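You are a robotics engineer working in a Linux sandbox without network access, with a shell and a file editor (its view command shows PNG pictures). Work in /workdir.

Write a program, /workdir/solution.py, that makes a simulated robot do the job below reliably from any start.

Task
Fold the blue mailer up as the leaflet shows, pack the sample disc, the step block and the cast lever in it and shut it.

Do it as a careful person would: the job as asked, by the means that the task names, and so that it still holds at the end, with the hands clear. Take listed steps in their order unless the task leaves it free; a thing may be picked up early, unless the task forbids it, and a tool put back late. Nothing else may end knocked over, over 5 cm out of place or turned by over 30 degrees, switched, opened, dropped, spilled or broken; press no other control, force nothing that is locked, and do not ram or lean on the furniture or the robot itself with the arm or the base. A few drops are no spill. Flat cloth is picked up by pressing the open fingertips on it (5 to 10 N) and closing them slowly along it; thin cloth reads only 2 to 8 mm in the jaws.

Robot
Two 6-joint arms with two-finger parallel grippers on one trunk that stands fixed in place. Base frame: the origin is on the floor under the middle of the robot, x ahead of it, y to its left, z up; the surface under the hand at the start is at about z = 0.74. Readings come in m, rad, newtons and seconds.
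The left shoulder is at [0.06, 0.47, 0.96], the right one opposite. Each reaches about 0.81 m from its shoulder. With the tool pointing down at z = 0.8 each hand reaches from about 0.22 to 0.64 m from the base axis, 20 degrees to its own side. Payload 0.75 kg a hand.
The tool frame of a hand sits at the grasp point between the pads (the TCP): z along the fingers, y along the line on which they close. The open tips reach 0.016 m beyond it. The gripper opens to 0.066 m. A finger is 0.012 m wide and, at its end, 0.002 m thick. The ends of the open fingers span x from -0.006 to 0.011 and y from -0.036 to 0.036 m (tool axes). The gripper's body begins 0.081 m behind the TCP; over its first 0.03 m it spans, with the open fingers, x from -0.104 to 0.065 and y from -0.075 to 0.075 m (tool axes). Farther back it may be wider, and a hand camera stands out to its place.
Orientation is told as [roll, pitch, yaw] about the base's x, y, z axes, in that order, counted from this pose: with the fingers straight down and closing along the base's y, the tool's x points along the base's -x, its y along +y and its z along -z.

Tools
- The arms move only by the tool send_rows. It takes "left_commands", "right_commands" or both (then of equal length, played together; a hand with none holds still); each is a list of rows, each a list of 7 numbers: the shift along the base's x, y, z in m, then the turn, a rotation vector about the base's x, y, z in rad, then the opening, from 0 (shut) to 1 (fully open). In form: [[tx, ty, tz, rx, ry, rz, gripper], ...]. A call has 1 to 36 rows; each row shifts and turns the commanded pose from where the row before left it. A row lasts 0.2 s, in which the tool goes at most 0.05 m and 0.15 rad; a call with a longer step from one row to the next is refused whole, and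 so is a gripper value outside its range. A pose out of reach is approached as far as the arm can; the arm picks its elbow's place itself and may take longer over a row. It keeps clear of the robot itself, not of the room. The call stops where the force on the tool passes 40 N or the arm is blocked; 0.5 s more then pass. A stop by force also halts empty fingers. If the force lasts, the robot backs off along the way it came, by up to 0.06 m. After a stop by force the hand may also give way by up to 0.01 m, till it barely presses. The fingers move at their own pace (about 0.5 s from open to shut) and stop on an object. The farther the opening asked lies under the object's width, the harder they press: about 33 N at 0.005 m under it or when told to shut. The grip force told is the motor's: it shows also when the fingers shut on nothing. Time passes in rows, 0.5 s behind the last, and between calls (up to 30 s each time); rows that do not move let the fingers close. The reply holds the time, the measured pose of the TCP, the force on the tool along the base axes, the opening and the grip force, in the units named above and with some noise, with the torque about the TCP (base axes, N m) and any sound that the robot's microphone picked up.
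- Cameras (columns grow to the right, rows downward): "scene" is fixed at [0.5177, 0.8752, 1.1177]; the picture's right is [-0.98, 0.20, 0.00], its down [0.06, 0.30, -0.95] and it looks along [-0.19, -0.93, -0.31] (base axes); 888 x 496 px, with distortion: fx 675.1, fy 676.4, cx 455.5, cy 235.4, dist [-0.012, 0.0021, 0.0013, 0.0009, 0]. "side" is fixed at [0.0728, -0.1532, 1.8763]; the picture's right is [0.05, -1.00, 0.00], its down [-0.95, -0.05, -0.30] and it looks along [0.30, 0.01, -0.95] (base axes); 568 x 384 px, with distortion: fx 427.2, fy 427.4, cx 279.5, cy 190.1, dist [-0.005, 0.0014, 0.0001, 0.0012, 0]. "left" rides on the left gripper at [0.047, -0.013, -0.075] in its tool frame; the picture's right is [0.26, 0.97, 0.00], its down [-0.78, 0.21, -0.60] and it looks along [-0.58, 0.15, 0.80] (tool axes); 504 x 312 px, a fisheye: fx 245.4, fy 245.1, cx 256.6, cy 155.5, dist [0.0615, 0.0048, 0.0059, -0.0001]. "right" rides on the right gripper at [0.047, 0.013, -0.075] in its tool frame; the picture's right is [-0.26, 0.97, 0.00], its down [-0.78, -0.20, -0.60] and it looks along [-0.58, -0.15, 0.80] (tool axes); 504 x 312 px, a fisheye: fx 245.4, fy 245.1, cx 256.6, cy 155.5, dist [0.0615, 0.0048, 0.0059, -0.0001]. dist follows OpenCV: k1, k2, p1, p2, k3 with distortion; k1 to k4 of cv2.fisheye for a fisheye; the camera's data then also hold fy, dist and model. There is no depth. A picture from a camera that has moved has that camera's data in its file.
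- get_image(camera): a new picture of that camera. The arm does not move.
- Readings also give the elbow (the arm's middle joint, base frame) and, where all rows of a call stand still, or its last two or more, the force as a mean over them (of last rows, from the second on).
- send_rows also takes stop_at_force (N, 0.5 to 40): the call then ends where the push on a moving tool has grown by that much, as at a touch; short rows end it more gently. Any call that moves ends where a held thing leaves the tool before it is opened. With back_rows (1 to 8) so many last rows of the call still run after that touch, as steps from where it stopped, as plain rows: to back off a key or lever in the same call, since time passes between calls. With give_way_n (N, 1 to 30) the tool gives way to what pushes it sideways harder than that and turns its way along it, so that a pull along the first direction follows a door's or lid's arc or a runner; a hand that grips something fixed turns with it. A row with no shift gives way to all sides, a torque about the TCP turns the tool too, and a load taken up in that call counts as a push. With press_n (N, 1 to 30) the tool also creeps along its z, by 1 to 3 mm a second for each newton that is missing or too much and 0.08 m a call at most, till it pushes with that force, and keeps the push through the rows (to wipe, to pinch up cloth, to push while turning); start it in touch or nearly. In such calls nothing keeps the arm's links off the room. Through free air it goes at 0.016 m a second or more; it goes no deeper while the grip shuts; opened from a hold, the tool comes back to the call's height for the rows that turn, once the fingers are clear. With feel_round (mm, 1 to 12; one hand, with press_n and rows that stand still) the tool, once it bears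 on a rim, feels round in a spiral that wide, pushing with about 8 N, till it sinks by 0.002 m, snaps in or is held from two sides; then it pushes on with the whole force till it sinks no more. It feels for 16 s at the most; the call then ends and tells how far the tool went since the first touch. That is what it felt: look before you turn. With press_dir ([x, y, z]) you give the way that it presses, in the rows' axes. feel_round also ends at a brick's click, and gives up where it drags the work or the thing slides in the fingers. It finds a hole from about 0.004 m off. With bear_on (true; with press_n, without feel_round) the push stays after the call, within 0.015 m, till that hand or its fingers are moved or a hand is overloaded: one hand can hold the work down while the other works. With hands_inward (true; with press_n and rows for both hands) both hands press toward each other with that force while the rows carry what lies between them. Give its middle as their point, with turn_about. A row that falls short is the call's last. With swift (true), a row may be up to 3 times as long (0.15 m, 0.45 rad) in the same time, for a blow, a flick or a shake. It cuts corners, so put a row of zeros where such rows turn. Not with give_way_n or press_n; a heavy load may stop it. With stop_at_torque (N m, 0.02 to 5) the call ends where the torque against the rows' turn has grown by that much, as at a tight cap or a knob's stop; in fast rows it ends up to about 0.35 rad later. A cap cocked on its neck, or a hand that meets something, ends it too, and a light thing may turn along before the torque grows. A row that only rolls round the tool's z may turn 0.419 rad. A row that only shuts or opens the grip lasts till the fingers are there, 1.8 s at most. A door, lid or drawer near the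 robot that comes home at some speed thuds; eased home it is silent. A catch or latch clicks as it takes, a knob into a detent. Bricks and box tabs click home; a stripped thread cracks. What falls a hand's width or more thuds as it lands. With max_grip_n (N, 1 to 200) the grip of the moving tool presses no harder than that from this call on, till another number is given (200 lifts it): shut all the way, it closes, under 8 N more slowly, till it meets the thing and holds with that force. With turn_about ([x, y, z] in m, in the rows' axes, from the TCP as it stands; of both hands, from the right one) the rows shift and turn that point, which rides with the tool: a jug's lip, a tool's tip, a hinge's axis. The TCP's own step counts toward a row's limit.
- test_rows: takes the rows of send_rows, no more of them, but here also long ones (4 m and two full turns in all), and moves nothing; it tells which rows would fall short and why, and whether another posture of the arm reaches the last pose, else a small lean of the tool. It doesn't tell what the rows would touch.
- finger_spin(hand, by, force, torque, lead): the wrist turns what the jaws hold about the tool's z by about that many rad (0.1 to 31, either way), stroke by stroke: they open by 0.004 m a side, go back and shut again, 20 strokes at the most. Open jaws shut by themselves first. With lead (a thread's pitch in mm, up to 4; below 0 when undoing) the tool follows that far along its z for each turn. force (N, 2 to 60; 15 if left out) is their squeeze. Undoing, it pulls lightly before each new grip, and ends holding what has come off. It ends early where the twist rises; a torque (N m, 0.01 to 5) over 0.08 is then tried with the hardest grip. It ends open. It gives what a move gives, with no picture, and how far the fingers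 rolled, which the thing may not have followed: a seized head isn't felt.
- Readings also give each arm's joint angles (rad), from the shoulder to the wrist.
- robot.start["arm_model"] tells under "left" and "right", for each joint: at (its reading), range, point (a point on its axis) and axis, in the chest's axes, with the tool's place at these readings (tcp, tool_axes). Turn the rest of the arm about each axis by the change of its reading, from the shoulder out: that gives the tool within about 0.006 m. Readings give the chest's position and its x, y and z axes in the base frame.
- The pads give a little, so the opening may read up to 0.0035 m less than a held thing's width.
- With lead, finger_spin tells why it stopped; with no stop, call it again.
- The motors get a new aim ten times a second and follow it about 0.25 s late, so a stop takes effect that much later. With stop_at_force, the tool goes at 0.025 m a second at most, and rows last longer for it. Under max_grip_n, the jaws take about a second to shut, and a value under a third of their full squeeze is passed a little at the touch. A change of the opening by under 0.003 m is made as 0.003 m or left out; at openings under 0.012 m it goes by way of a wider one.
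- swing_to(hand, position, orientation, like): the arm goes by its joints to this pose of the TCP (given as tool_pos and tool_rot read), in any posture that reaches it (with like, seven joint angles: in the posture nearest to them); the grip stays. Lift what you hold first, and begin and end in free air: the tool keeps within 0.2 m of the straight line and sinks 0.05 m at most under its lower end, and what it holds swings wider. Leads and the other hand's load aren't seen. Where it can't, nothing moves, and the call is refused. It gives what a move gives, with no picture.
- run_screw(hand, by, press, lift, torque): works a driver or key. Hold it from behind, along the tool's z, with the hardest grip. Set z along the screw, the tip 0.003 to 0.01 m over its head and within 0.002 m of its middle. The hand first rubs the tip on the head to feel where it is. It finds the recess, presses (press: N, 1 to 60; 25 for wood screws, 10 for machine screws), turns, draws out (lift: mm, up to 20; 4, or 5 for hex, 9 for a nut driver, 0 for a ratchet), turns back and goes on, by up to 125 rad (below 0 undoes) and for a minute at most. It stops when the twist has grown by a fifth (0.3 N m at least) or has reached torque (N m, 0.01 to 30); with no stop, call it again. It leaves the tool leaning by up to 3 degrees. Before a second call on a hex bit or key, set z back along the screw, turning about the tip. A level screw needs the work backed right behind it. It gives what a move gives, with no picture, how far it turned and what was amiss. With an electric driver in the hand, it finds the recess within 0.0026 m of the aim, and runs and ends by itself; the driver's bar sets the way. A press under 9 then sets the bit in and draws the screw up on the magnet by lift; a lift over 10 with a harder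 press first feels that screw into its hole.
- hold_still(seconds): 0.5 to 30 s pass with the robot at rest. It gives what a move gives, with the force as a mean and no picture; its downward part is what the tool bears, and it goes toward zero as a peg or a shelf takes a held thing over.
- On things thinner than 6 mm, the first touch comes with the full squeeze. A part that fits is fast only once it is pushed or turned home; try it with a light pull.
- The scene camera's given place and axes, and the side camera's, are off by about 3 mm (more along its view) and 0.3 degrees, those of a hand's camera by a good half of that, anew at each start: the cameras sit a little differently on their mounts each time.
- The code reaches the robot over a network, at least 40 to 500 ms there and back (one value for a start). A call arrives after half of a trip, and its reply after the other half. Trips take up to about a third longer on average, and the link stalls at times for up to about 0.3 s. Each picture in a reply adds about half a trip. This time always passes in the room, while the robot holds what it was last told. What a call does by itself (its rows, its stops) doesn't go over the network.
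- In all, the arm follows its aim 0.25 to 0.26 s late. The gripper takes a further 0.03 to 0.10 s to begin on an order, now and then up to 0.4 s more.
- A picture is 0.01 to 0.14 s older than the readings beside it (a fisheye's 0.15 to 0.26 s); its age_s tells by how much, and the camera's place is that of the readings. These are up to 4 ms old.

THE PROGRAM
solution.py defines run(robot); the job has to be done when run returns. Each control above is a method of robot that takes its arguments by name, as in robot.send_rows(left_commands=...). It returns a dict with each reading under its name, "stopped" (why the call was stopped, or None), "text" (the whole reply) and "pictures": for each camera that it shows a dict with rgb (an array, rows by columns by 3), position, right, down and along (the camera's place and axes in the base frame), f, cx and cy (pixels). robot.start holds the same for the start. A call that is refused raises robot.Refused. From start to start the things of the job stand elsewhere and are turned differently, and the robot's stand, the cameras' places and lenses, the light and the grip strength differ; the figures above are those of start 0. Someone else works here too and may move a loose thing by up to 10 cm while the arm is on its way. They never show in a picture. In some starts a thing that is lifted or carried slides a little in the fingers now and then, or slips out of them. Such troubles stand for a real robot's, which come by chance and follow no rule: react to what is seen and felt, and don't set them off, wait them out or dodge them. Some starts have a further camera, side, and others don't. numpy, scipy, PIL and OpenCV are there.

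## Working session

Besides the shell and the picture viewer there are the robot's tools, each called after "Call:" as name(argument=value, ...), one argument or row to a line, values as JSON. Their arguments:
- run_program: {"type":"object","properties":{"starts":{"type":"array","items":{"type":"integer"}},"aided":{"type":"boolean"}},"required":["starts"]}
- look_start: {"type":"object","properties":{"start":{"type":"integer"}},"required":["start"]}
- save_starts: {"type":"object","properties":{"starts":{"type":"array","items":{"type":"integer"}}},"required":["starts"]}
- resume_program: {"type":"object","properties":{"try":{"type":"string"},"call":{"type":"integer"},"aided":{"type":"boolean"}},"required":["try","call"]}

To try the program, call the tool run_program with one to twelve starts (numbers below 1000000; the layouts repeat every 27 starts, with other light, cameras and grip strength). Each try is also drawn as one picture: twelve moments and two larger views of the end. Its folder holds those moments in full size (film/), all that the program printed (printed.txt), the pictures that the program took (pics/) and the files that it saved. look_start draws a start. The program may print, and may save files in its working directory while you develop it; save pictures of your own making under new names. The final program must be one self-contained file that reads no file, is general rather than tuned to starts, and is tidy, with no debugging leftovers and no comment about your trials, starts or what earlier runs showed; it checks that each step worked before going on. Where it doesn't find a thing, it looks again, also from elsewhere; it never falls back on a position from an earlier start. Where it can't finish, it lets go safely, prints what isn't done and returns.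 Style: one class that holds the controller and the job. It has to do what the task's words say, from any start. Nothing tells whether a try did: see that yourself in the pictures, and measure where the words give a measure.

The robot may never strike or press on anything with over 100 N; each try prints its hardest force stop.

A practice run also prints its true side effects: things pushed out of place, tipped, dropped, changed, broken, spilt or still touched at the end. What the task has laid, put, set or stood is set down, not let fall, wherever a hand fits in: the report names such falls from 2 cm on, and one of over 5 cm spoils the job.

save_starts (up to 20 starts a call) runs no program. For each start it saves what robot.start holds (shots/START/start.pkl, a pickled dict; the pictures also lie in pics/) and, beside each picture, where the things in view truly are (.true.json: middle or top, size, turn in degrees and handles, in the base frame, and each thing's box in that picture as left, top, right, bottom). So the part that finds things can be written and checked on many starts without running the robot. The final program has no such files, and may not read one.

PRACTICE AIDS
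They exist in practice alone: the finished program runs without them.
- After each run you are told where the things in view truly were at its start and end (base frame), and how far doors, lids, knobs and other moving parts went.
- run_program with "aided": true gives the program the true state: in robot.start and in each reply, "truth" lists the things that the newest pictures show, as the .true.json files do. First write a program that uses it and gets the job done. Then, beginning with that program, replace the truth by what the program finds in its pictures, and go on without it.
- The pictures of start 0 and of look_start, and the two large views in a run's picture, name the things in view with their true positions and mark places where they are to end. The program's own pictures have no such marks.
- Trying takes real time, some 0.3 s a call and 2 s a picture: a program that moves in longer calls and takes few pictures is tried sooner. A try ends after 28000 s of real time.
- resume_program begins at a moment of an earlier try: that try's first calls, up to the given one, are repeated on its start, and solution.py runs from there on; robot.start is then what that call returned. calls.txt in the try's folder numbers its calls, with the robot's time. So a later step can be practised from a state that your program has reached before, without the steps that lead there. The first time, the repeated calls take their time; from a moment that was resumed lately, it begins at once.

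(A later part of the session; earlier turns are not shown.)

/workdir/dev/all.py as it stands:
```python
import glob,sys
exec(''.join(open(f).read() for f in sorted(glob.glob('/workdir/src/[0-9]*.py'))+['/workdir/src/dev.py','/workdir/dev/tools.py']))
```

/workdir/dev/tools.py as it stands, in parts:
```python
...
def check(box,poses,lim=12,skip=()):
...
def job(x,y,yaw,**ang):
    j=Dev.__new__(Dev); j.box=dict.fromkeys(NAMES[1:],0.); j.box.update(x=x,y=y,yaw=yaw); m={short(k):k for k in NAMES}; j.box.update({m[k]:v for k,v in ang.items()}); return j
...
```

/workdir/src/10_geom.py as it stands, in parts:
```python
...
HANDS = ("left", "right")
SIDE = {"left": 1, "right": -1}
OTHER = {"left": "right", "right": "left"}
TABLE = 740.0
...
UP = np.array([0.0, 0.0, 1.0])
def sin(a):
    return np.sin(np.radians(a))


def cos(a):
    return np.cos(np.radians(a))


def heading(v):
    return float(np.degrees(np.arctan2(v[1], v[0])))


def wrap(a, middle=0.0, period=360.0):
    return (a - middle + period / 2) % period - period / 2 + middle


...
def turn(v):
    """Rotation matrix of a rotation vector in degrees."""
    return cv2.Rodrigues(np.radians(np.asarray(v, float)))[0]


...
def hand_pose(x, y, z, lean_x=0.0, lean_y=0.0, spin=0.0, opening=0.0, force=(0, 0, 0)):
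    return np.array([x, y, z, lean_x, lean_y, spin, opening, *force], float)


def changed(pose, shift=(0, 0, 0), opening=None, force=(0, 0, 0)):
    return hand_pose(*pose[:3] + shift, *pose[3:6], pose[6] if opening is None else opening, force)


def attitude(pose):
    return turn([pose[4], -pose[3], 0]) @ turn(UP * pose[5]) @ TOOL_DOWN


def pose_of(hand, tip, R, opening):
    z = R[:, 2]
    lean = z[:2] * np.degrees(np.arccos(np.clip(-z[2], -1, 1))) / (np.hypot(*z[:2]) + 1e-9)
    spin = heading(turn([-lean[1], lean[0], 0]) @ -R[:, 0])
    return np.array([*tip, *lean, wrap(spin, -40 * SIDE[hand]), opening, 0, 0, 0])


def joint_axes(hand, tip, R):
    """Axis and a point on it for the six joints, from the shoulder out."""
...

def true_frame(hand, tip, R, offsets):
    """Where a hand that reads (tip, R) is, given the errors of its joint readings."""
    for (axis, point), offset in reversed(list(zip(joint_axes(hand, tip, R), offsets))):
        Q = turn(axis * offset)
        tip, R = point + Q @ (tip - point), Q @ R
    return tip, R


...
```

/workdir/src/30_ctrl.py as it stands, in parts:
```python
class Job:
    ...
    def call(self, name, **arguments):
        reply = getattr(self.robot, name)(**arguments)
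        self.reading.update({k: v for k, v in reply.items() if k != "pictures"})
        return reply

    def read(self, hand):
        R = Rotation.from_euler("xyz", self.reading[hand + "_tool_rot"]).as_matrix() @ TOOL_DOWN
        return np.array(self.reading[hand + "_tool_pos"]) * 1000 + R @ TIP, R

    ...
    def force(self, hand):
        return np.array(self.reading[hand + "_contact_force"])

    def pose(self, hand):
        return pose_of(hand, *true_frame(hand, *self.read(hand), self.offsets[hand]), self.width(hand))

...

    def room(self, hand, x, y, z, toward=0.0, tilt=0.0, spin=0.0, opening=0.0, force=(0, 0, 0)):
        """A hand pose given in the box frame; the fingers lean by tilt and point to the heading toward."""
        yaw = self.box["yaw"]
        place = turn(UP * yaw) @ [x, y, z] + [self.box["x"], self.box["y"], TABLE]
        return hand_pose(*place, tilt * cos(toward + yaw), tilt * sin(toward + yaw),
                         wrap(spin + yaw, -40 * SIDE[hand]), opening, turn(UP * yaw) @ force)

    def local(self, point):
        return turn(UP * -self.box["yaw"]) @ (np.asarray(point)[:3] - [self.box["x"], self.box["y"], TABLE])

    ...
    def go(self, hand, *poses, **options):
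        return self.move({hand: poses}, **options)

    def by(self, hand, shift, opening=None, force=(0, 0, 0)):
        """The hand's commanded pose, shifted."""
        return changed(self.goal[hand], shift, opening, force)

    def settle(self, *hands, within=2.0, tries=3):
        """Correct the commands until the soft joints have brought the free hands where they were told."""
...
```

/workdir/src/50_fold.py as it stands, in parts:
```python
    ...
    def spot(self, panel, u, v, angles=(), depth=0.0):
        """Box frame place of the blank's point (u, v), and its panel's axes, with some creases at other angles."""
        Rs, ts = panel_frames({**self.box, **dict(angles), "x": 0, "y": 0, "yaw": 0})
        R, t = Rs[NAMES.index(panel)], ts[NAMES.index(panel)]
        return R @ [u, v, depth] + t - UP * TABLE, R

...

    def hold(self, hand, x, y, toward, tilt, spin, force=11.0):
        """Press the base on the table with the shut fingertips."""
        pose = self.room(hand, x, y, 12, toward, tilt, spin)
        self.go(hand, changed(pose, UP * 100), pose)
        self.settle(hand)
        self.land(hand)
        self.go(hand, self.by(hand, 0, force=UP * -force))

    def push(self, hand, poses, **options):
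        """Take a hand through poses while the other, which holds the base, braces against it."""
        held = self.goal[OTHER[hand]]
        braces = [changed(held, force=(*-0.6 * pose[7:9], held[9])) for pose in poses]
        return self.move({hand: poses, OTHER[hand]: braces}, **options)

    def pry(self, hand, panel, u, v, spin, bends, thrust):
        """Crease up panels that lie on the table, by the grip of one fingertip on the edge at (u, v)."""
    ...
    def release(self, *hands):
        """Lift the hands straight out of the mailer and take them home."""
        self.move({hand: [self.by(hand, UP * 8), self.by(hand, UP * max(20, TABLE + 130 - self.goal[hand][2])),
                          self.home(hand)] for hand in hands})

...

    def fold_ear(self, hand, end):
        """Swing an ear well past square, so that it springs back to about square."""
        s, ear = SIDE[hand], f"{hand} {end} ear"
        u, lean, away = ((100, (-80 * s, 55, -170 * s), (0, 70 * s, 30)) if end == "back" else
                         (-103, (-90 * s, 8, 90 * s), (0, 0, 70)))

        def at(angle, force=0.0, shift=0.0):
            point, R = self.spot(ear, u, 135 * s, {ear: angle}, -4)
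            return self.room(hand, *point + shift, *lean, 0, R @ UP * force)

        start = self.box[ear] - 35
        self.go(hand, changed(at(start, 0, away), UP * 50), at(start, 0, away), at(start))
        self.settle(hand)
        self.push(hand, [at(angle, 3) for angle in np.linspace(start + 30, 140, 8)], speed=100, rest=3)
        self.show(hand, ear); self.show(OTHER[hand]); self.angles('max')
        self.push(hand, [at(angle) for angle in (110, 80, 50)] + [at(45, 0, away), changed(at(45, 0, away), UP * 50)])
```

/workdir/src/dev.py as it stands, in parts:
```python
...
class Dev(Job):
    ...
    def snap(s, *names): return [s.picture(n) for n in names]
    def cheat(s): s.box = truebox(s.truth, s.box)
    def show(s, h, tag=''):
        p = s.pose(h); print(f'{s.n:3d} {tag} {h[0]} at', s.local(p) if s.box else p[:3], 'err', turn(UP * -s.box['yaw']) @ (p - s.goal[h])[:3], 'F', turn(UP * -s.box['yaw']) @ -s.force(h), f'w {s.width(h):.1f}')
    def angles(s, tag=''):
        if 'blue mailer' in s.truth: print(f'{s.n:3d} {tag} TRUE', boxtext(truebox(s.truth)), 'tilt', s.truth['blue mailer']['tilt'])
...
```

```bash
cd /workdir; python3 - <<'EOF'
s=open('src/30_ctrl.py').read()
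a=s.index('    def room('); b=s.index('    def local(')
s=s[:a]+'''    def room(self, hand, x, y, z, toward=0.0, tilt=0.0, spin=0.0, opening=0.0, force=(0, 0, 0)):
        """A hand pose given in the box frame; the fingers lean by tilt and point to the heading toward."""
        yaw = self.box["yaw"]
        place = turn(UP * yaw) @ [x, y, z] + [self.box["x"], self.box["y"], TABLE]
        return unwound(hand, hand_pose(*place, tilt * cos(toward + yaw), tilt * sin(toward + yaw), spin + yaw,
                                       opening, turn(UP * yaw) @ force))

'''+s[b:]
open('src/30_ctrl.py','w').write(s)
s=open('src/10_geom.py').read()
s=s.replace('''    return np.array([*tip, *lean, wrap(spin, -40 * SIDE[hand]), opening, 0, 0, 0])
''','''    return unwound(hand, hand_pose(*tip, *lean, spin, opening))
''')
s=s.replace('''def true_frame(''','''def unwound(hand, pose):
    """The pose with the whole turns of its spin chosen as the wrist's last joint needs them."""
    R = attitude(pose)
    axes = [axis for axis, _ in joint_axes(hand, pose[:3], R)]
    roll = np.degrees(np.arctan2(np.cross(axes[4], R[:, 1]) @ axes[5], axes[4] @ R[:, 1]))
    return np.r_[pose[:5], wrap(pose[5], heading(axes[1]) - 90 - roll), pose[6:]]


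def true_frame(''')
open('src/10_geom.py','w').write(s)
s=open('src/50_fold.py').read()
a=s.index('    def fold_ear(')
s=s[:a]+'''    def on_wall(self, hand, wall, radius, v, angle, tilt=45.0, force=0.0, thrust=0.0):
        """The shut fingertips on the outside of the front or back wall."""
        e = 1 if wall == "back" else -1
        point, R = self.spot(wall, e * (61.5 + radius), v, {wall: angle}, -2.5)
        return self.room(hand, *np.maximum(point, [-np.inf, -np.inf, 4]), 90 + 90 * e, tilt, -90, 0,
                         R @ [-e * thrust, 0, force])

    def set_wall(self, hand, wall, v):
        """Lay a wall over as far as it goes and keep it there, so that it springs back to square."""
        at = lambda angle, tilt, force: self.on_wall(hand, wall, 56, v, angle, tilt, force, 0.3 * force)
        angle, start = 134.0, self.box[wall] - 12
        self.go(hand, at(start, 45, 0))
        self.push(hand, [at(a, 45, 3) for a in np.linspace(start, 120, 7)] + [at(angle, 38, 5)], speed=90)
        for pause in (4, 5, 10):
            while angle < 156 and np.linalg.norm(self.force(hand)) < 17:
                angle += 2.5
                self.push(hand, [at(angle, 35, 8)])
                self.show(hand, f'{angle}'); self.angles()
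            self.call("hold_still", seconds=pause)
        self.show(OTHER[hand]); self.angles('max')
        self.push(hand, [at(a, 45, 0) for a in (130, 110, 90, 70, 50)], speed=90)

    def raise_front_wall(self):
        self.hold("left", 20, 30, 180, 35, -90, 14)
        self.look()
        self.pry("right", "front", -130.7, 25, -90, {"front": 54}, 10)
        self.look()
        self.go("right", self.on_wall("right", "front", 95, 30, 5))
        self.set_wall("right", "front", 30)
        self.release(*HANDS)

    def raise_back_wall(self):
        self.hold("right", 0, 0, 0, 22, 180, 12)
        self.look()
        self.pry("left", "tuck", 313, 0, -90, {"lid": 36, "tuck": 16}, 7)
        self.look()
        self.go("left", self.room("left", 345, 0, 12, 180, 48, -90), self.room("left", 325, 0, 6, 180, 48, -90))
        self.settle("left")
        under_lid = ((297, 10), (288, 50), (256, 100), (215, 118), (170, 118), (136, 105), (138, 60), (146, 5))
        self.push("left", [self.room("left", x, 0, z, 180, 48, -90, 0, (-1, 0, 0)) for x, z in under_lid], speed=80)
        self.push("left", [self.on_wall("left", "back", 65, 0, 0, 48, 0, 4)]
                  + [self.on_wall("left", "back", 64, 0, a, 48, 4, 5) for a in (10, 20, 35, 50)]
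                  + [self.on_wall("left", "back", 60, 0, a, 45, 3) for a in (65, 80, 95)]
                  + [self.on_wall("left", "back", 60, 0, a) for a in (70, 45, 20)], speed=80)
        self.look()
        self.go("right", self.by("right", UP * 10))
        self.hold("right", -26, 0, 0, 32, 180, 12, 0)
        self.look()
        self.set_wall("left", "back", 0)
        self.go("left", self.room("left", 200, 0, 60, 180, 45, -90))
        self.release(*HANDS)

    def fold_ear(self, hand, end):
        """Swing an ear well past square, so that it springs back to about square."""
        s, e, ear = SIDE[hand], 1 if end == "back" else -1, f"{hand} {end} ear"

        def at(angle, force=0.0, shift=(0, 0, 0)):
            point, R = self.spot(ear, e * np.interp(angle, (20, 90), (73, 90)), 139 * s, {ear: angle}, -4)
            return self.room(hand, *point + shift, (-90 + 8 * e) * s, 52, 90 + 90 * e, 0, R @ UP * force)

        start, away = self.box[ear] - 35, (0, 50 * s, 25)
        self.go(hand, changed(at(start, 0, away), UP * 90), at(start, 0, away), at(start))
        self.settle(hand)
        self.push(hand, [at(angle, 2) for angle in np.linspace(start + 30, 140, 8)], speed=100, rest=5)
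        self.show(hand, ear); self.show(OTHER[hand]); self.angles('max')
        self.push(hand, [at(angle) for angle in (110, 80, 50)] + [at(45, 0, away), changed(at(45, 0, away), UP * 90)])
'''
s=s.replace("spin, force=11.0):","spin, force=11.0, above=100.0):").replace("self.go(hand, changed(pose, UP * 100), pose)","self.go(hand, changed(pose, UP * above), pose)")
open('src/50_fold.py','w').write(s)
d=open('src/dev.py').read()
d=d.replace("    def cheat(s)","    def look(s): s.snap('scene'); s.angles('look'); s.cheat()\n    def cheat(s)")
open('src/dev.py','w').write(d)
EOF
python3 - <<'EOF'
exec(open('/workdir/dev/all.py').read())
j=job(345,0,0,front=85,back=80,lid=-5)
H=j.room('right',-15,-30,3,90,10,-90); print(H)
hand='left'; s=1
for end,e in (('front',-1),('back',1)):
    ear=f'left {end} ear'
    for a in (-35,0,45,90,140):
        point,R=j.spot(ear,e*np.interp(a,(20,90),(73,90)),139*s,{ear:a},-4); p=j.room(hand,*point,(-90+8*e)*s,52,90+90*e)
        print(end,a,point,p[5].round(),check({**j.box,ear:max(a,0)},{'left':p,'right':H},lim=14,skip=('base',)).split('[r')[0])
EOF
```

```text
[330. -30. 743.   0.  10. -90.   0.   0.   0.   0.]
front -35 [-90.9 128.7  10.4] -0.0 [l R292 u45 r-110 p47 r67] f+1/LFE:4 f+1/table:9 f-1/LFE:-6 f-1/table:10 rail/LI:5 rail/table:5 
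front 0 [-66.5 139.   12.5] 0.0 [l R304 u45 r-103 p47 r63] f+1/LO:8 f+1/LFE:-10 f+1/table:11 f-1/LO:9 f-1/LFE:-13 f-1/table:12 rail/table:7 
front 45 [-34.9 128.9  21.4] 0.0 [l R334 u46 r-96 p46 r55] f+1/LFE:-1 f-1/LFE:-3 rail/LI:14 
front 90 [-20.2  99.   33.6] 0.0 [l R360 u46 r-93 p45 r47] f+1/LFE:2 f-1/LFE:1 
front 140 [-32.8  63.9  32.5] -0.0 [l R371 u47 r-97 p42 r45] f+1/LFE:-2 f-1/LFE:-2 d405/LW:-6 
back -35 [ 91.6 128.7   7.8] 180.0 [l R397 u53 r-98 p41 r-119] f+1/LBE:-7 f+1/table:7 f-1/LO:13 f-1/LBE:3 f-1/table:6 rail/LI:3 rail/LW:7 rail/table:2 
back 0 [ 67.4 139.   12. ] 180.0 [l R371 u50 r-102 p42 r-114] f+1/LO:9 f+1/LBE:-12 f+1/table:11 f-1/LO:8 f-1/LT:14 f-1/LBE:-10 f-1/table:10 rail/LI:14 rail/table:6 
back 45 [ 36.7 128.9  23.6] 180.0 [l R347 u46 r-108 p41 r-111] f+1/LBE:-4 f-1/LBE:-1 
back 90 [23.1 99.  37.1] 180.0 [l R350 u44 r-111 p38 r-113] f+1/LBE:1 f-1/LBE:2 
back 140 [35.6 63.9 34.9] 180.0 [l R381 u48 r-109 p35 r-119] f+1/LBE:-2 f-1/LBE:-2 fish/LW:10 
```

```bash
cd /workdir; ls; ls runs | tail -5; wc -l src/*; cat mk.sh; cat src/10_geom.py
```

```text
__pycache__
dev
mk.sh
mont.py
pics
runs
shots
solution.py
src
start0
t1.py
v
037_start20
038_start20
039_start20
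040_start20
041_start20
  168 src/10_geom.py
  189 src/20_model.py
  175 src/30_ctrl.py
   24 src/40_steps.py
  146 src/50_fold.py
   54 src/dev.py
  756 total
#!/bin/bash
cat /workdir/src/[0-9]*.py /workdir/src/dev.py - > /workdir/solution.py
python3 -m py_compile /workdir/solution.py
"""Fold the blue mailer, pack three parts in it and shut it.

Lengths are in mm and angles in degrees; only the calls to the robot use m and rad.
Box frame: origin under the middle of the base panel, x toward the lid, y to the left, z up.
A hand pose is [x, y, z, lean_x, lean_y, spin, opening, fx, fy, fz]: the point between the
fingertips, the lean of the fingers from straight down, the heading of the gripper's bulky side,
the opening, and the force in N with which the fingertips are to push there.
"""
from types import SimpleNamespace

import cv2
import numpy as np
from scipy.spatial.transform import Rotation

HANDS = ("left", "right")
SIDE = {"left": 1, "right": -1}
OTHER = {"left": "right", "right": "left"}
TABLE = 740.0
JAWS = 66.0
TIP = np.array([4.0, 0.0, 16.0])
TOOL_DOWN = np.diag([-1.0, 1.0, -1.0])
DEAD_BAND = np.array([0.12, 0.62, 0.33, 0.15, 0.25, 0.12])
STIFFNESS = np.array([1190.0, 3900.0, 3700.0, 850.0, 2100.0, 500.0])  # N mm per degree
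UP = np.array([0.0, 0.0, 1.0])


def sin(a):
    return np.sin(np.radians(a))


def cos(a):
    return np.cos(np.radians(a))


def heading(v):
    return float(np.degrees(np.arctan2(v[1], v[0])))


def wrap(a, middle=0.0, period=360.0):
    return (a - middle + period / 2) % period - period / 2 + middle


def unit(v):
    return np.asarray(v, float) / np.linalg.norm(v)


def turn(v):
    """Rotation matrix of a rotation vector in degrees."""
    return cv2.Rodrigues(np.radians(np.asarray(v, float)))[0]


def turn_of(R):
    return Rotation.from_matrix(R).as_rotvec(degrees=True)


# ---------------------------------------------------------------------------------- arms

def hand_pose(x, y, z, lean_x=0.0, lean_y=0.0, spin=0.0, opening=0.0, force=(0, 0, 0)):
    return np.array([x, y, z, lean_x, lean_y, spin, opening, *force], float)


def changed(pose, shift=(0, 0, 0), opening=None, force=(0, 0, 0)):
    return hand_pose(*pose[:3] + shift, *pose[3:6], pose[6] if opening is None else opening, force)


def attitude(pose):
    return turn([pose[4], -pose[3], 0]) @ turn(UP * pose[5]) @ TOOL_DOWN


def pose_of(hand, tip, R, opening):
    z = R[:, 2]
    lean = z[:2] * np.degrees(np.arccos(np.clip(-z[2], -1, 1))) / (np.hypot(*z[:2]) + 1e-9)
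    spin = heading(turn([-lean[1], lean[0], 0]) @ -R[:, 0])
    return unwound(hand, hand_pose(*tip, *lean, spin, opening))


def joint_axes(hand, tip, R):
    """Axis and a point on it for the six joints, from the shoulder out."""
    shoulder = np.array([60.0, 470.0 * SIDE[hand], 960.0])
    wrist = tip - R @ (TIP + [0, 0, 200])
    span = wrist - shoulder
    reach = np.linalg.norm(span)
    out = unit([span[0], span[1], 0])
    rise = np.arcsin(span[2] / reach) + np.arccos(min(1.0, (reach ** 2 + 306 ** 2 - 300 ** 2) / (612 * reach)))
    elbow = shoulder + 306 * (out * np.cos(rise) + UP * np.sin(rise))
    across, forearm = np.cross(UP, out), unit(wrist - elbow)
    return [(UP, shoulder), (across, shoulder), (across, elbow), (forearm, wrist),
            (unit(np.cross(forearm, R[:, 2])), wrist), (R[:, 2], wrist)]


def unwound(hand, pose):
    """The pose with the whole turns of its spin chosen as the wrist's last joint needs them."""
    R = attitude(pose)
    axes = [axis for axis, _ in joint_axes(hand, pose[:3], R)]
    roll = np.degrees(np.arctan2(np.cross(axes[4], R[:, 1]) @ axes[5], axes[4] @ R[:, 1]))
    return np.r_[pose[:5], wrap(pose[5], heading(axes[1]) - 90 - roll), pose[6:]]


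def true_frame(hand, tip, R, offsets):
    """Where a hand that reads (tip, R) is, given the errors of its joint readings."""
    for (axis, point), offset in reversed(list(zip(joint_axes(hand, tip, R), offsets))):
        Q = turn(axis * offset)
        tip, R = point + Q @ (tip - point), Q @ R
    return tip, R


def read_frame(hand, tip, R, offsets):
    """The inverse of true_frame."""
    p, Q = tip, R
    for _ in range(4):
        p1, Q1 = true_frame(hand, p, Q, offsets)
        p, Q = p + tip - p1, R @ Q1.T @ Q
    return p, Q


# ------------------------------------------------------------------------------- cameras

def make_camera(data):
    u, _, v = np.linalg.svd(np.stack([data["right"], data["down"], data["along"]], 1))
    rgb = np.asarray(data["rgb"])
    smooth = cv2.GaussianBlur(rgb.astype(np.float32), (0, 0), 0.7)
    light = smooth.mean(-1)
    blue = (smooth[..., 2] - smooth[..., 0]) / (3 * light + 20)
    blue /= np.percentile(blue[blue > 0.13], 60) if (blue > 0.13).sum() > 50 else 0.25
    dark = (light < 0.4 * np.percentile(light, 90)) & (np.abs(blue) < 0.4)
    return SimpleNamespace(p=np.array(data["position"]) * 1000, R=u @ v, rgb=rgb, light=light, blue=blue,
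                           dark=dark.astype(np.float32), fisheye=data.get("model") == "fisheye",
                           f=np.array([data["f"], data.get("fy", data["f"])]),
                           c=np.array([data["cx"], data["cy"]]), k=np.array(data.get("dist", [0.0] * 5), float))


def shifted(cam, twist):
    """The camera moved by twist: a shift, and a turn about its pivot."""
    Q = turn(twist[3:])
    return SimpleNamespace(**{**vars(cam), "R": Q @ cam.R, "p": cam.pivot + Q @ (cam.p - cam.pivot) + twist[:3]})


def project(cam, points):
    q, k = (points - cam.p) @ cam.R, cam.k
    if cam.fisheye:
        r = np.hypot(q[..., :1], q[..., 1:2]) + 1e-9
        t = np.arctan2(r, q[..., 2:])
        return cam.c + cam.f * q[..., :2] * t * np.polyval([*k[3::-1], 1], t * t) / r
    a, b = np.moveaxis(q[..., :2] / np.maximum(q[..., 2:], 1.0), -1, 0)
    r2 = np.minimum(a * a + b * b, 2.0)
    g = np.polyval([k[4], k[1], k[0], 1], r2)
    return cam.c + cam.f * np.stack([a * g + 2 * k[2] * a * b + k[3] * (r2 + 2 * a * a),
                                     b * g + k[2] * (r2 + 2 * b * b) + 2 * k[3] * a * b], -1)


def rays(cam, pixels):
    m = (np.asarray(pixels, float) - cam.c) / cam.f
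    if cam.fisheye:
        d = np.linalg.norm(m, axis=1, keepdims=True) + 1e-9
        t = d
        for _ in range(10):
            t = d / np.polyval([*cam.k[3::-1], 1], t * t)
        return np.c_[np.sin(t) * m / d, np.cos(t)] @ cam.R.T
    q = np.c_[cv2.undistortPoints(m[:, None], np.eye(3), cam.k)[:, 0], np.ones(len(m))]
    return q / np.linalg.norm(q, axis=1, keepdims=True) @ cam.R.T


def sample(image, pixels, outside=None):
    q = pixels.astype(np.float32)
    border = dict(borderMode=cv2.BORDER_REPLICATE) if outside is None else dict(borderValue=outside)
    return cv2.remap(image, q[..., 0], q[..., 1], cv2.INTER_LINEAR, **border)
```

```bash
cd /workdir; cat src/20_model.py; cat src/30_ctrl.py
```

```text
# -------------------------------------------------------------------------------- mailer

HALF = 1.4


def mailer_panels():
    """For each panel of the flat blank: its parent, a point and the axis of its crease, its outline."""
    table = {
        "base": (None, (0, 0), (0, 0), [(-61.5, -98.3), (61.5, -98.3), (61.5, 98.3), (-61.5, 98.3)]),
        "front": ("base", (-61.5, 0), (0, 1), [(-61.5, -95), (-61.5, 95), (-130.7, 95), (-130.7, -95)]),
        "back": ("base", (61.5, 0), (0, -1), [(61.5, -95), (130.7, -95), (130.7, 95), (61.5, 95)]),
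        "lid": ("back", (130.7, 0), (0, -1), [(130.7, -87.2), (250.4, -87.2), (250.4, 87.2), (130.7, 87.2)]),
        "tuck": ("lid", (250.4, 0), (0, -1), [(250.4, -82.5), (291, -82.5), (302, -79.5), (310, -71.5), (313, -60.5),
                                              (313, 60.5), (310, 71.5), (302, 79.5), (291, 82.5), (250.4, 82.5)])}
    ear = [(65, 95), (128.5, 95), (126, 128.5), (112.5, 152.5), (68, 152.5), (65, 149)]
    for hand, s in SIDE.items():
        for name, parent, y, outline in (
                ("outer", "base", 98.3, [(-63, 98.3), (63, 98.3), (63, 167.2), (-63, 167.2)]),
                ("top", hand + " outer", 167.2, [(-58.5, 167.2), (58.5, 167.2), (58.5, 174.1), (-58.5, 174.1)]),
                ("inner", hand + " top", 174.1, [(-58.5, 174.1), (58.5, 174.1), (55.7, 242), (-55.7, 242)]),
                ("back ear", "back", 95, ear),
                ("front ear", "front", 95, [(-a, b) for a, b in ear]),
                ("wing", "lid", 87.2, [(134.5, 87.2), (243.5, 87.2), (222.5, 147), (184.5, 147), (165, 132),
                                       (152, 119), (143, 108), (137, 97)])):
            table[f"{hand} {name}"] = (parent, (0, s * y), (s, 0), [(a, s * b) for a, b in outline])
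    panels = {}
    for name, (parent, point, axis, outline) in table.items():
        corners = np.array(outline, float)
        if cv2.contourArea(corners.astype(np.float32), True) < 0:
            corners = corners[::-1]
        panels[name] = SimpleNamespace(parent=parent, point=np.array([*point, 0.0]), axis=np.array([*axis, 0.0]),
                                       corners=corners, chain=[name] + (panels[parent].chain if parent else []))
    return panels


def edge_samples(step=5.0):
    """Points along all panel edges: panel index, place and direction on the flat blank."""
    rows = []
    for i, panel in enumerate(PANELS.values()):
        for a, b in zip(panel.corners, np.roll(panel.corners, -1, 0)):
            n = max(1, int(np.linalg.norm(b - a) / step))
            rows += [(i, *(a + (b - a) * (j + 0.5) / n), 0, *unit(b - a), 0) for j in range(n)]
    rows = np.array(rows)
    return rows[:, 0].astype(int), rows[:, 1:4], rows[:, 4:]


PANELS = mailer_panels()
NAMES = list(PANELS)
EDGE_PANEL, EDGE_POINT, EDGE_WAY = edge_samples()


def panel_frames(box):
    """Rotations and shifts that take points of the flat blank to the room, one for each panel."""
    Rs, ts = [turn(UP * box["yaw"])], [np.array([box["x"], box["y"], TABLE + HALF])]
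    for name in NAMES[1:]:
        panel = PANELS[name]
        R, t = Rs[NAMES.index(panel.parent)], ts[NAMES.index(panel.parent)]
        Q = turn(panel.axis * box[name])
        Rs.append(R @ Q)
        ts.append(t + R @ (panel.point - Q @ panel.point))
    return np.array(Rs), np.array(ts)


def first_hit(frames, origin, directions, grow=0.0):
    """Distance to the first panel on each ray, and that panel's index or -1."""
    depth, who = np.full(len(directions), np.inf), np.full(len(directions), -1)
    for i, (R, t, panel) in enumerate(zip(*frames, PANELS.values())):
        a, d = R.T @ (origin - t), directions @ R
        s = (np.sign(a[2]) * HALF - a[2]) / np.where(np.abs(d[:, 2]) < 1e-9, 1e-9, d[:, 2])
        edges = np.roll(panel.corners, -1, 0) - panel.corners
        normals = edges[:, ::-1] * [1, -1] / np.linalg.norm(edges, axis=1, keepdims=True)
        beyond = (a[:2] + s[:, None] * d[:, :2]) @ normals.T - (panel.corners * normals).sum(1)
        hit = (s > 0) & (s < depth) & (beyond.max(1) < grow)
        depth[hit], who[hit] = s[hit], i
    return depth, who


def visible_edges(frames, cam):
    """The edge points that the camera sees, with their pixels and outward normals in the picture."""
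    Rs, ts = frames
    facing = np.sign(np.einsum("nj,nj->n", Rs[:, :, 2], cam.p - ts))[EDGE_PANEL, None]
    points = np.einsum("nij,nj->ni", Rs[EDGE_PANEL], EDGE_POINT + facing * HALF * UP) + ts[EDGE_PANEL]
    pixels = project(cam, points)
    way = project(cam, points + np.einsum("nij,nj->ni", Rs[EDGE_PANEL], EDGE_WAY)) - pixels
    normals = way[:, ::-1] * [-1, 1] * facing / (np.linalg.norm(way, axis=1, keepdims=True) + 1e-9)
    keep = (pixels > 3).all(1) & (pixels < np.array(cam.light.shape[::-1]) - 4).all(1) & ((points - cam.p) @ cam.R[:, 2] > 10)
    edges = SimpleNamespace(panel=EDGE_PANEL[keep], points=points[keep], pixels=pixels[keep], normals=normals[keep])
    if not keep.any():
        return None
    distance = np.linalg.norm(edges.points - cam.p, axis=1)
    seen = first_hit(frames, cam.p, (edges.points - cam.p) / distance[:, None])[0] > distance - 4
    seen &= first_hit(frames, cam.p, rays(cam, edges.pixels - 2 * edges.normals))[1] >= 0
    seen &= first_hit(frames, cam.p, rays(cam, edges.pixels + 3 * edges.normals), 1.5)[1] < 0
    return SimpleNamespace(**{k: v[seen] for k, v in vars(edges).items()}) if seen.any() else None


def edge_offsets(cam, edges, reach):
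    """How far along its normal each edge point is from the nearest rim of blue card; nan where there is none."""
    steps = np.arange(-reach - 5, reach + 5.1)
    lines = edges.pixels[:, None] + steps[None, :, None] * edges.normals[:, None]
    blue, dark = sample(cam.blue, lines), sample(cam.dark, lines)
    k = np.arange(4, len(steps) - 6)
    rim = ((blue[:, k] >= 0.5) & (blue[:, k + 1] < 0.5) & (blue[:, k - 2] > 0.6) & (blue[:, k + 3] < 0.35)
           & (dark[:, k + 4] + dark[:, k + 6] < 1.2))
    offsets = np.where(rim, steps[k] + (blue[:, k] - 0.5) / np.maximum(blue[:, k] - blue[:, k + 1], 1e-6), 1e9)
    nearest = offsets[np.arange(len(offsets)), np.abs(offsets).argmin(1)]
    middle = len(steps) // 2
    return np.where(nearest < 1e8, nearest, np.nan), (dark[:, middle - 2] < 0.5) & (dark[:, middle + 4] < 0.5)


def fit_mailer(box, free, cams, shared=(), reaches=(20, 12, 8, 5, 3, 3)):
    """Fit the mailer's outline to pictures.

    free gives the spread of each quantity of box that may change, shared the spread of unknowns that move
    the cameras through each camera's matrix `lever`. Each camera may also move by its own `slack`.
    """
    keys, n = list(free), len(free) + len(shared)
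    spread = np.concatenate([list(free.values()), shared] + [cam.slack for cam in cams])
    x = np.zeros(len(spread))
    for reach in reaches:
        now = {**box, **{k: box[k] + d for k, d in zip(keys, x * spread)}}
        frames = Rs, ts = panel_frames(now)
        rows, misses, expected = [np.zeros((0, len(x)))], [np.zeros(0)], 0
        for j, cam in enumerate(cams):
            lever = np.zeros((6, len(x)))
            lever[:, n + 6 * j:n + 6 * j + 6] = np.eye(6)
            if len(shared):
                lever[:, len(keys):n] = cam.lever
            cam = shifted(cam, lever @ (x * spread))
            edges = visible_edges(frames, cam)
            if edges is None:
                continue
            miss, clear = edge_offsets(cam, edges, reach)
            expected += clear.sum()
            slope = np.stack([((project(cam, edges.points + e) - edges.pixels) * edges.normals).sum(1)
                              for e in np.eye(3) * 0.1], 1) * 10
            J = -np.c_[slope, np.radians(np.cross(edges.points - cam.pivot, slope))] @ lever
            for i, key in enumerate(keys):
                if key in ("x", "y"):
                    J[:, i] = slope[:, "xy".index(key)]
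                elif key == "yaw":
                    J[:, i] = np.radians(np.cross(edges.points - ts[0], slope)[:, 2])
                else:
                    m, panel = NAMES.index(key), PANELS[key]
                    carried = np.array([key in p.chain for p in PANELS.values()])[edges.panel]
                    arm = edges.points - Rs[m] @ panel.point - ts[m]
                    J[:, i] = np.radians(np.cross(arm, slope) @ Rs[m] @ panel.axis) * carried
            rows.append(J[np.isfinite(miss)] * spread)
            misses.append(miss[np.isfinite(miss)])
        J, miss, step, scale = np.concatenate(rows), np.concatenate(misses), np.zeros(len(x)), max(reach / 4, 0.8)
        for _ in range(6):
            weight = 1 / (1 + ((miss - J @ step) / scale) ** 2) / (3 * scale) ** 2
            H = J.T @ (J * weight[:, None]) + np.eye(len(x))
            step = np.linalg.solve(H, J.T @ (weight * miss) - x)
        x += step
    good = int((np.abs(miss - J @ step) < 1.5).sum())
    return SimpleNamespace(box={**box, **{k: float(box[k] + d) for k, d in zip(keys, x * spread)}},
                           shared=(x * spread)[len(keys):n], good=good, share=good / max(expected, 1),
                           doubt=dict(zip(keys, np.sqrt(np.diag(np.linalg.inv(H))) * spread)))


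def table_map(cam, z, step):
    """A grid over the table at height z, and its pixels."""
    x, y = np.meshgrid(np.arange(40, 950, step), np.arange(-650, 650, step), indexing="ij")
    points = np.stack([x, y, np.full_like(x, z)], -1).astype(float)
    pixels = project(cam, points)
    pixels[(points - cam.p) @ cam.R[:, 2] < 10] = -9
    return points, pixels


def search_blank(cams, step=5):
    """Place and heading of the flat blank, by sliding its shape over a top view of all that is blue."""
    votes = 0
    for cam in cams:
        points, pixels = table_map(cam, TABLE + 2 * HALF, step)
        votes = votes + sample(np.where(cam.blue > 0.5, 1, cam.dark - 1).astype(np.float32), pixels, 0)
    size = 330 // step
    votes = cv2.copyMakeBorder(votes, *[size] * 4, cv2.BORDER_CONSTANT, value=0)
    best = (-np.inf,)
    for yaw in range(-180, 180, 3):
        shape = np.zeros((2 * size + 1,) * 2, np.float32)
        for panel in PANELS.values():
            corners = (panel.corners @ turn(UP * yaw)[:2, :2].T)[:, ::-1] / step + size
            cv2.fillConvexPoly(shape, np.round(corners * 16).astype(np.int32), 1.0, shift=4)
        _, score, _, (j, i) = cv2.minMaxLoc(cv2.matchTemplate(votes, shape, cv2.TM_CCORR))
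        best = max(best, (score, *points[i, j, :2], yaw))
    return {**dict.fromkeys(NAMES[1:], 0.0), **dict(zip(("x", "y", "yaw"), map(float, best[1:])))}


class Job:
    """The controller and the job."""

    def __init__(self, robot):
        self.robot = robot
        self.reading = {k: v for k, v in robot.start.items() if k != "pictures"}
        self.fixed_cameras = [name for name in ("scene", "side") if name in robot.start["pictures"]]
        self.offsets = {hand: np.zeros(6) for hand in HANDS}
        self.mounts = {name: np.zeros(6) for name in (*HANDS, *self.fixed_cameras)}
        self.sent, self.goal, self.lead = {}, {}, {hand: np.zeros(6) for hand in HANDS}
        for hand in HANDS:
            self.restart(hand, self.reading[hand + "_width"] * 1000)
        self.box = None
        self.parts = {}

    # ---------------------------------------------------------------------------- readings

    def call(self, name, **arguments):
        reply = getattr(self.robot, name)(**arguments)
        self.reading.update({k: v for k, v in reply.items() if k != "pictures"})
        return reply

    def read(self, hand):
        R = Rotation.from_euler("xyz", self.reading[hand + "_tool_rot"]).as_matrix() @ TOOL_DOWN
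        return np.array(self.reading[hand + "_tool_pos"]) * 1000 + R @ TIP, R

    def width(self, hand):
        return self.reading[hand + "_width"] * 1000

    def force(self, hand):
        return np.array(self.reading[hand + "_contact_force"])

    def pose(self, hand):
        return pose_of(hand, *true_frame(hand, *self.read(hand), self.offsets[hand]), self.width(hand))

    def restart(self, hand, opening):
        """Take the measured pose for the commanded one."""
        self.sent[hand] = self.read(hand)
        self.goal[hand] = hand_pose(*self.pose(hand)[:6], opening)
        self.lead[hand] = np.zeros(6)

    def room(self, hand, x, y, z, toward=0.0, tilt=0.0, spin=0.0, opening=0.0, force=(0, 0, 0)):
        """A hand pose given in the box frame; the fingers lean by tilt and point to the heading toward."""
        yaw = self.box["yaw"]
        place = turn(UP * yaw) @ [x, y, z] + [self.box["x"], self.box["y"], TABLE]
        return unwound(hand, hand_pose(*place, tilt * cos(toward + yaw), tilt * sin(toward + yaw), spin + yaw,
                                       opening, turn(UP * yaw) @ force))

    def local(self, point):
        return turn(UP * -self.box["yaw"]) @ (np.asarray(point)[:3] - [self.box["x"], self.box["y"], TABLE])

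    # ------------------------------------------------------------------------------ motion

    def move(self, paths, speed=200.0, rest=0, **options):
        """Take each hand in paths through its poses; tell whether the robot got through without a stop."""
        tracks = {hand: [self.goal[hand]] for hand in paths}
        for k in range(max(map(len, paths.values()))):
            steps = {hand: poses[min(k, len(poses) - 1)] - tracks[hand][-1] for hand, poses in paths.items()}
            n = int(np.ceil(max(max(np.linalg.norm(step[:3]) / (speed * 0.2), np.linalg.norm(step[7:]) / 6, 0.5,
                                    (np.linalg.norm(step[3:5]) + abs(step[5])) / 6.5) for step in steps.values())))
            for hand, step in steps.items():
                tracks[hand] += [tracks[hand][-1] + step * (i + 1) / n for i in range(n)]
        tracks = {hand: track[1:] + track[-1:] * rest for hand, track in tracks.items()}
        for first in range(0, max(map(len, tracks.values())), 36):
            commands = {hand + "_commands": [self.row(hand, pose) for pose in track[first:first + 36]]
                        for hand, track in tracks.items()}
            reply = self.call("send_rows", **commands, **options)
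            for hand in tracks:
                if reply["stopped"] or f"{hand} hand out of reach" in reply["text"]:
                    self.restart(hand, self.goal[hand][6])
            if reply["stopped"]:
                return False
        return True

    def aim(self, hand, pose):
        return read_frame(hand, pose[:3], attitude(pose), self.offsets[hand])

    def command(self, hand, pose):
        """What to command next for pose: each soft joint is led by its dead band and by its load."""
        (p0, R0), (p1, R1) = self.aim(hand, self.goal[hand]), self.aim(hand, pose)
        J = np.array([[*np.radians(np.cross(axis, p1 - point)), *axis] for axis, point in joint_axes(hand, p1, R1)]).T
        travel = np.linalg.lstsq(J, np.r_[p1 - p0, turn_of(R1 @ R0.T)], rcond=None)[0]
        self.lead[hand] = np.clip(self.lead[hand] + 4 * travel, -DEAD_BAND, DEAD_BAND)
        return true_frame(hand, p1, R1, self.lead[hand] + np.degrees(pose[7:] @ J[:3]) / STIFFNESS)

    def rebase(self, hand, force):
        """Go on from where the hand has got to, taking it to push there with this force."""
        self.goal[hand] = changed(self.pose(hand), 0, self.goal[hand][6], force)
        self.sent[hand] = self.command(hand, self.goal[hand])

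    def row(self, hand, pose):
        (p0, R0), (p1, R1) = self.sent[hand], self.command(hand, pose)
        shift, swing = p1 - R1 @ TIP - p0 + R0 @ TIP, turn_of(R1 @ R0.T)
        shift *= min(1.0, 49.5 / (np.linalg.norm(shift) + 1e-9))
        swing *= min(1.0, 8.5 / (np.linalg.norm(swing) + 1e-9))
        R1 = turn(swing) @ R0
        self.sent[hand], self.goal[hand] = (p0 - R0 @ TIP + shift + R1 @ TIP, R1), np.array(pose, float)
        return [*map(float, shift / 1000), *map(float, np.radians(swing)), float(np.clip(pose[6] / JAWS, 0, 1))]

    def go(self, hand, *poses, **options):
        return self.move({hand: poses}, **options)

    def by(self, hand, shift, opening=None, force=(0, 0, 0)):
        """The hand's commanded pose, shifted."""
        return changed(self.goal[hand], shift, opening, force)

    def settle(self, *hands, within=2.0, tries=3):
        """Correct the commands until the soft joints have brought the free hands where they were told."""
        for _ in range(tries):
            paths = {}
            for hand in hands:
                (p, R), (p0, R0) = self.read(hand), self.aim(hand, self.goal[hand])
                if np.linalg.norm(p - p0) > within or np.linalg.norm(turn_of(R @ R0.T)) > within:
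                    paths[hand] = [self.goal[hand]]
                    self.goal[hand] = self.pose(hand)
                    self.sent[hand] = (self.sent[hand][0] + 0.7 * (p - p0),
                                       turn(0.7 * turn_of(R @ R0.T)) @ self.sent[hand][1])
            if not paths:
                return
            self.move(paths)

    def land(self, *hands, limit=24.0, step=3.0):
        """Lower the hands until they bear on something, and take that place for their goal."""
        free = list(hands)
        for _ in range(int(limit / step)):
            before = {hand: self.pose(hand)[2] for hand in free}
            self.move({hand: [self.by(hand, UP * -step)] for hand in free})
            free = [hand for hand in free if before[hand] - self.pose(hand)[2] > 0.35 * step or self.force(hand)[2] < 4]
            if not free:
                break
        for hand in hands:
            self.rebase(hand, UP * -np.clip(self.force(hand)[2], 4, 12))
        return not free

    # ------------------------------------------------------------------------------ vision

    def picture(self, name):
        """A new picture, with the camera's place as read."""
        cam = make_camera(self.call("get_image", camera=name)["pictures"][name])
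        cam.name = name
        if name in HANDS:
            cam.hand = self.read(name)
        return cam

    def placed(self, cam):
        """The camera where the calibration puts it, and how it answers to changes of the calibration."""
        cam = SimpleNamespace(**vars(cam), lever=np.zeros((6, 12 + 6 * len(self.mounts))))
        column, mount = 12 + 6 * list(self.mounts).index(cam.name), self.mounts[cam.name]
        axes = np.eye(3)
        if cam.name in HANDS:
            (p0, R0), (p1, axes) = cam.hand, true_frame(cam.name, *cam.hand, self.offsets[cam.name])
            cam.p, cam.R = p1 + axes @ R0.T @ (cam.p - p0), axes @ R0.T @ cam.R
            for i, (axis, point) in enumerate(joint_axes(cam.name, p1, axes)):
                cam.lever[:, 6 * HANDS.index(cam.name) + i] = [*np.radians(np.cross(axis, cam.p - point)), *axis]
        cam.lever[:, column:column + 6] = np.kron(np.eye(2), axes)
        cam.pivot = cam.p
        cam.slack = np.repeat([1.0, 0.25] if cam.name in HANDS else [0.3, 0.03], 3)
        return shifted(cam, cam.lever[:, column:column + 6] @ mount)

    def calibrate(self, pictures, reaches):
        """Fit the blank's place, the joints' errors and the cameras' mounts to pictures of the flat blank."""
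        spread = np.concatenate([[1.0, 1.0, 1.2, 2.5, 2.0, 2.0] * 2] +
                                [np.repeat([2.0, 0.25] if name in HANDS else [4.0, 0.35], 3) for name in self.mounts])
        fit = fit_mailer(self.box, {"x": 20, "y": 20, "yaw": 3}, [self.placed(cam) for cam in pictures], spread, reaches)
        return fit

    def adopt(self, fit):
        self.box = fit.box
        for i, name in enumerate(self.mounts):
            self.mounts[name] = self.mounts[name] + fit.shared[12 + 6 * i:18 + 6 * i]
        for i, hand in enumerate(HANDS):
            aim = self.aim(hand, self.goal[hand])
            self.offsets[hand] = self.offsets[hand] + fit.shared[6 * i:6 * i + 6]
            self.goal[hand][:6] = pose_of(hand, *true_frame(hand, *aim, self.offsets[hand]), 0)[:6]
```

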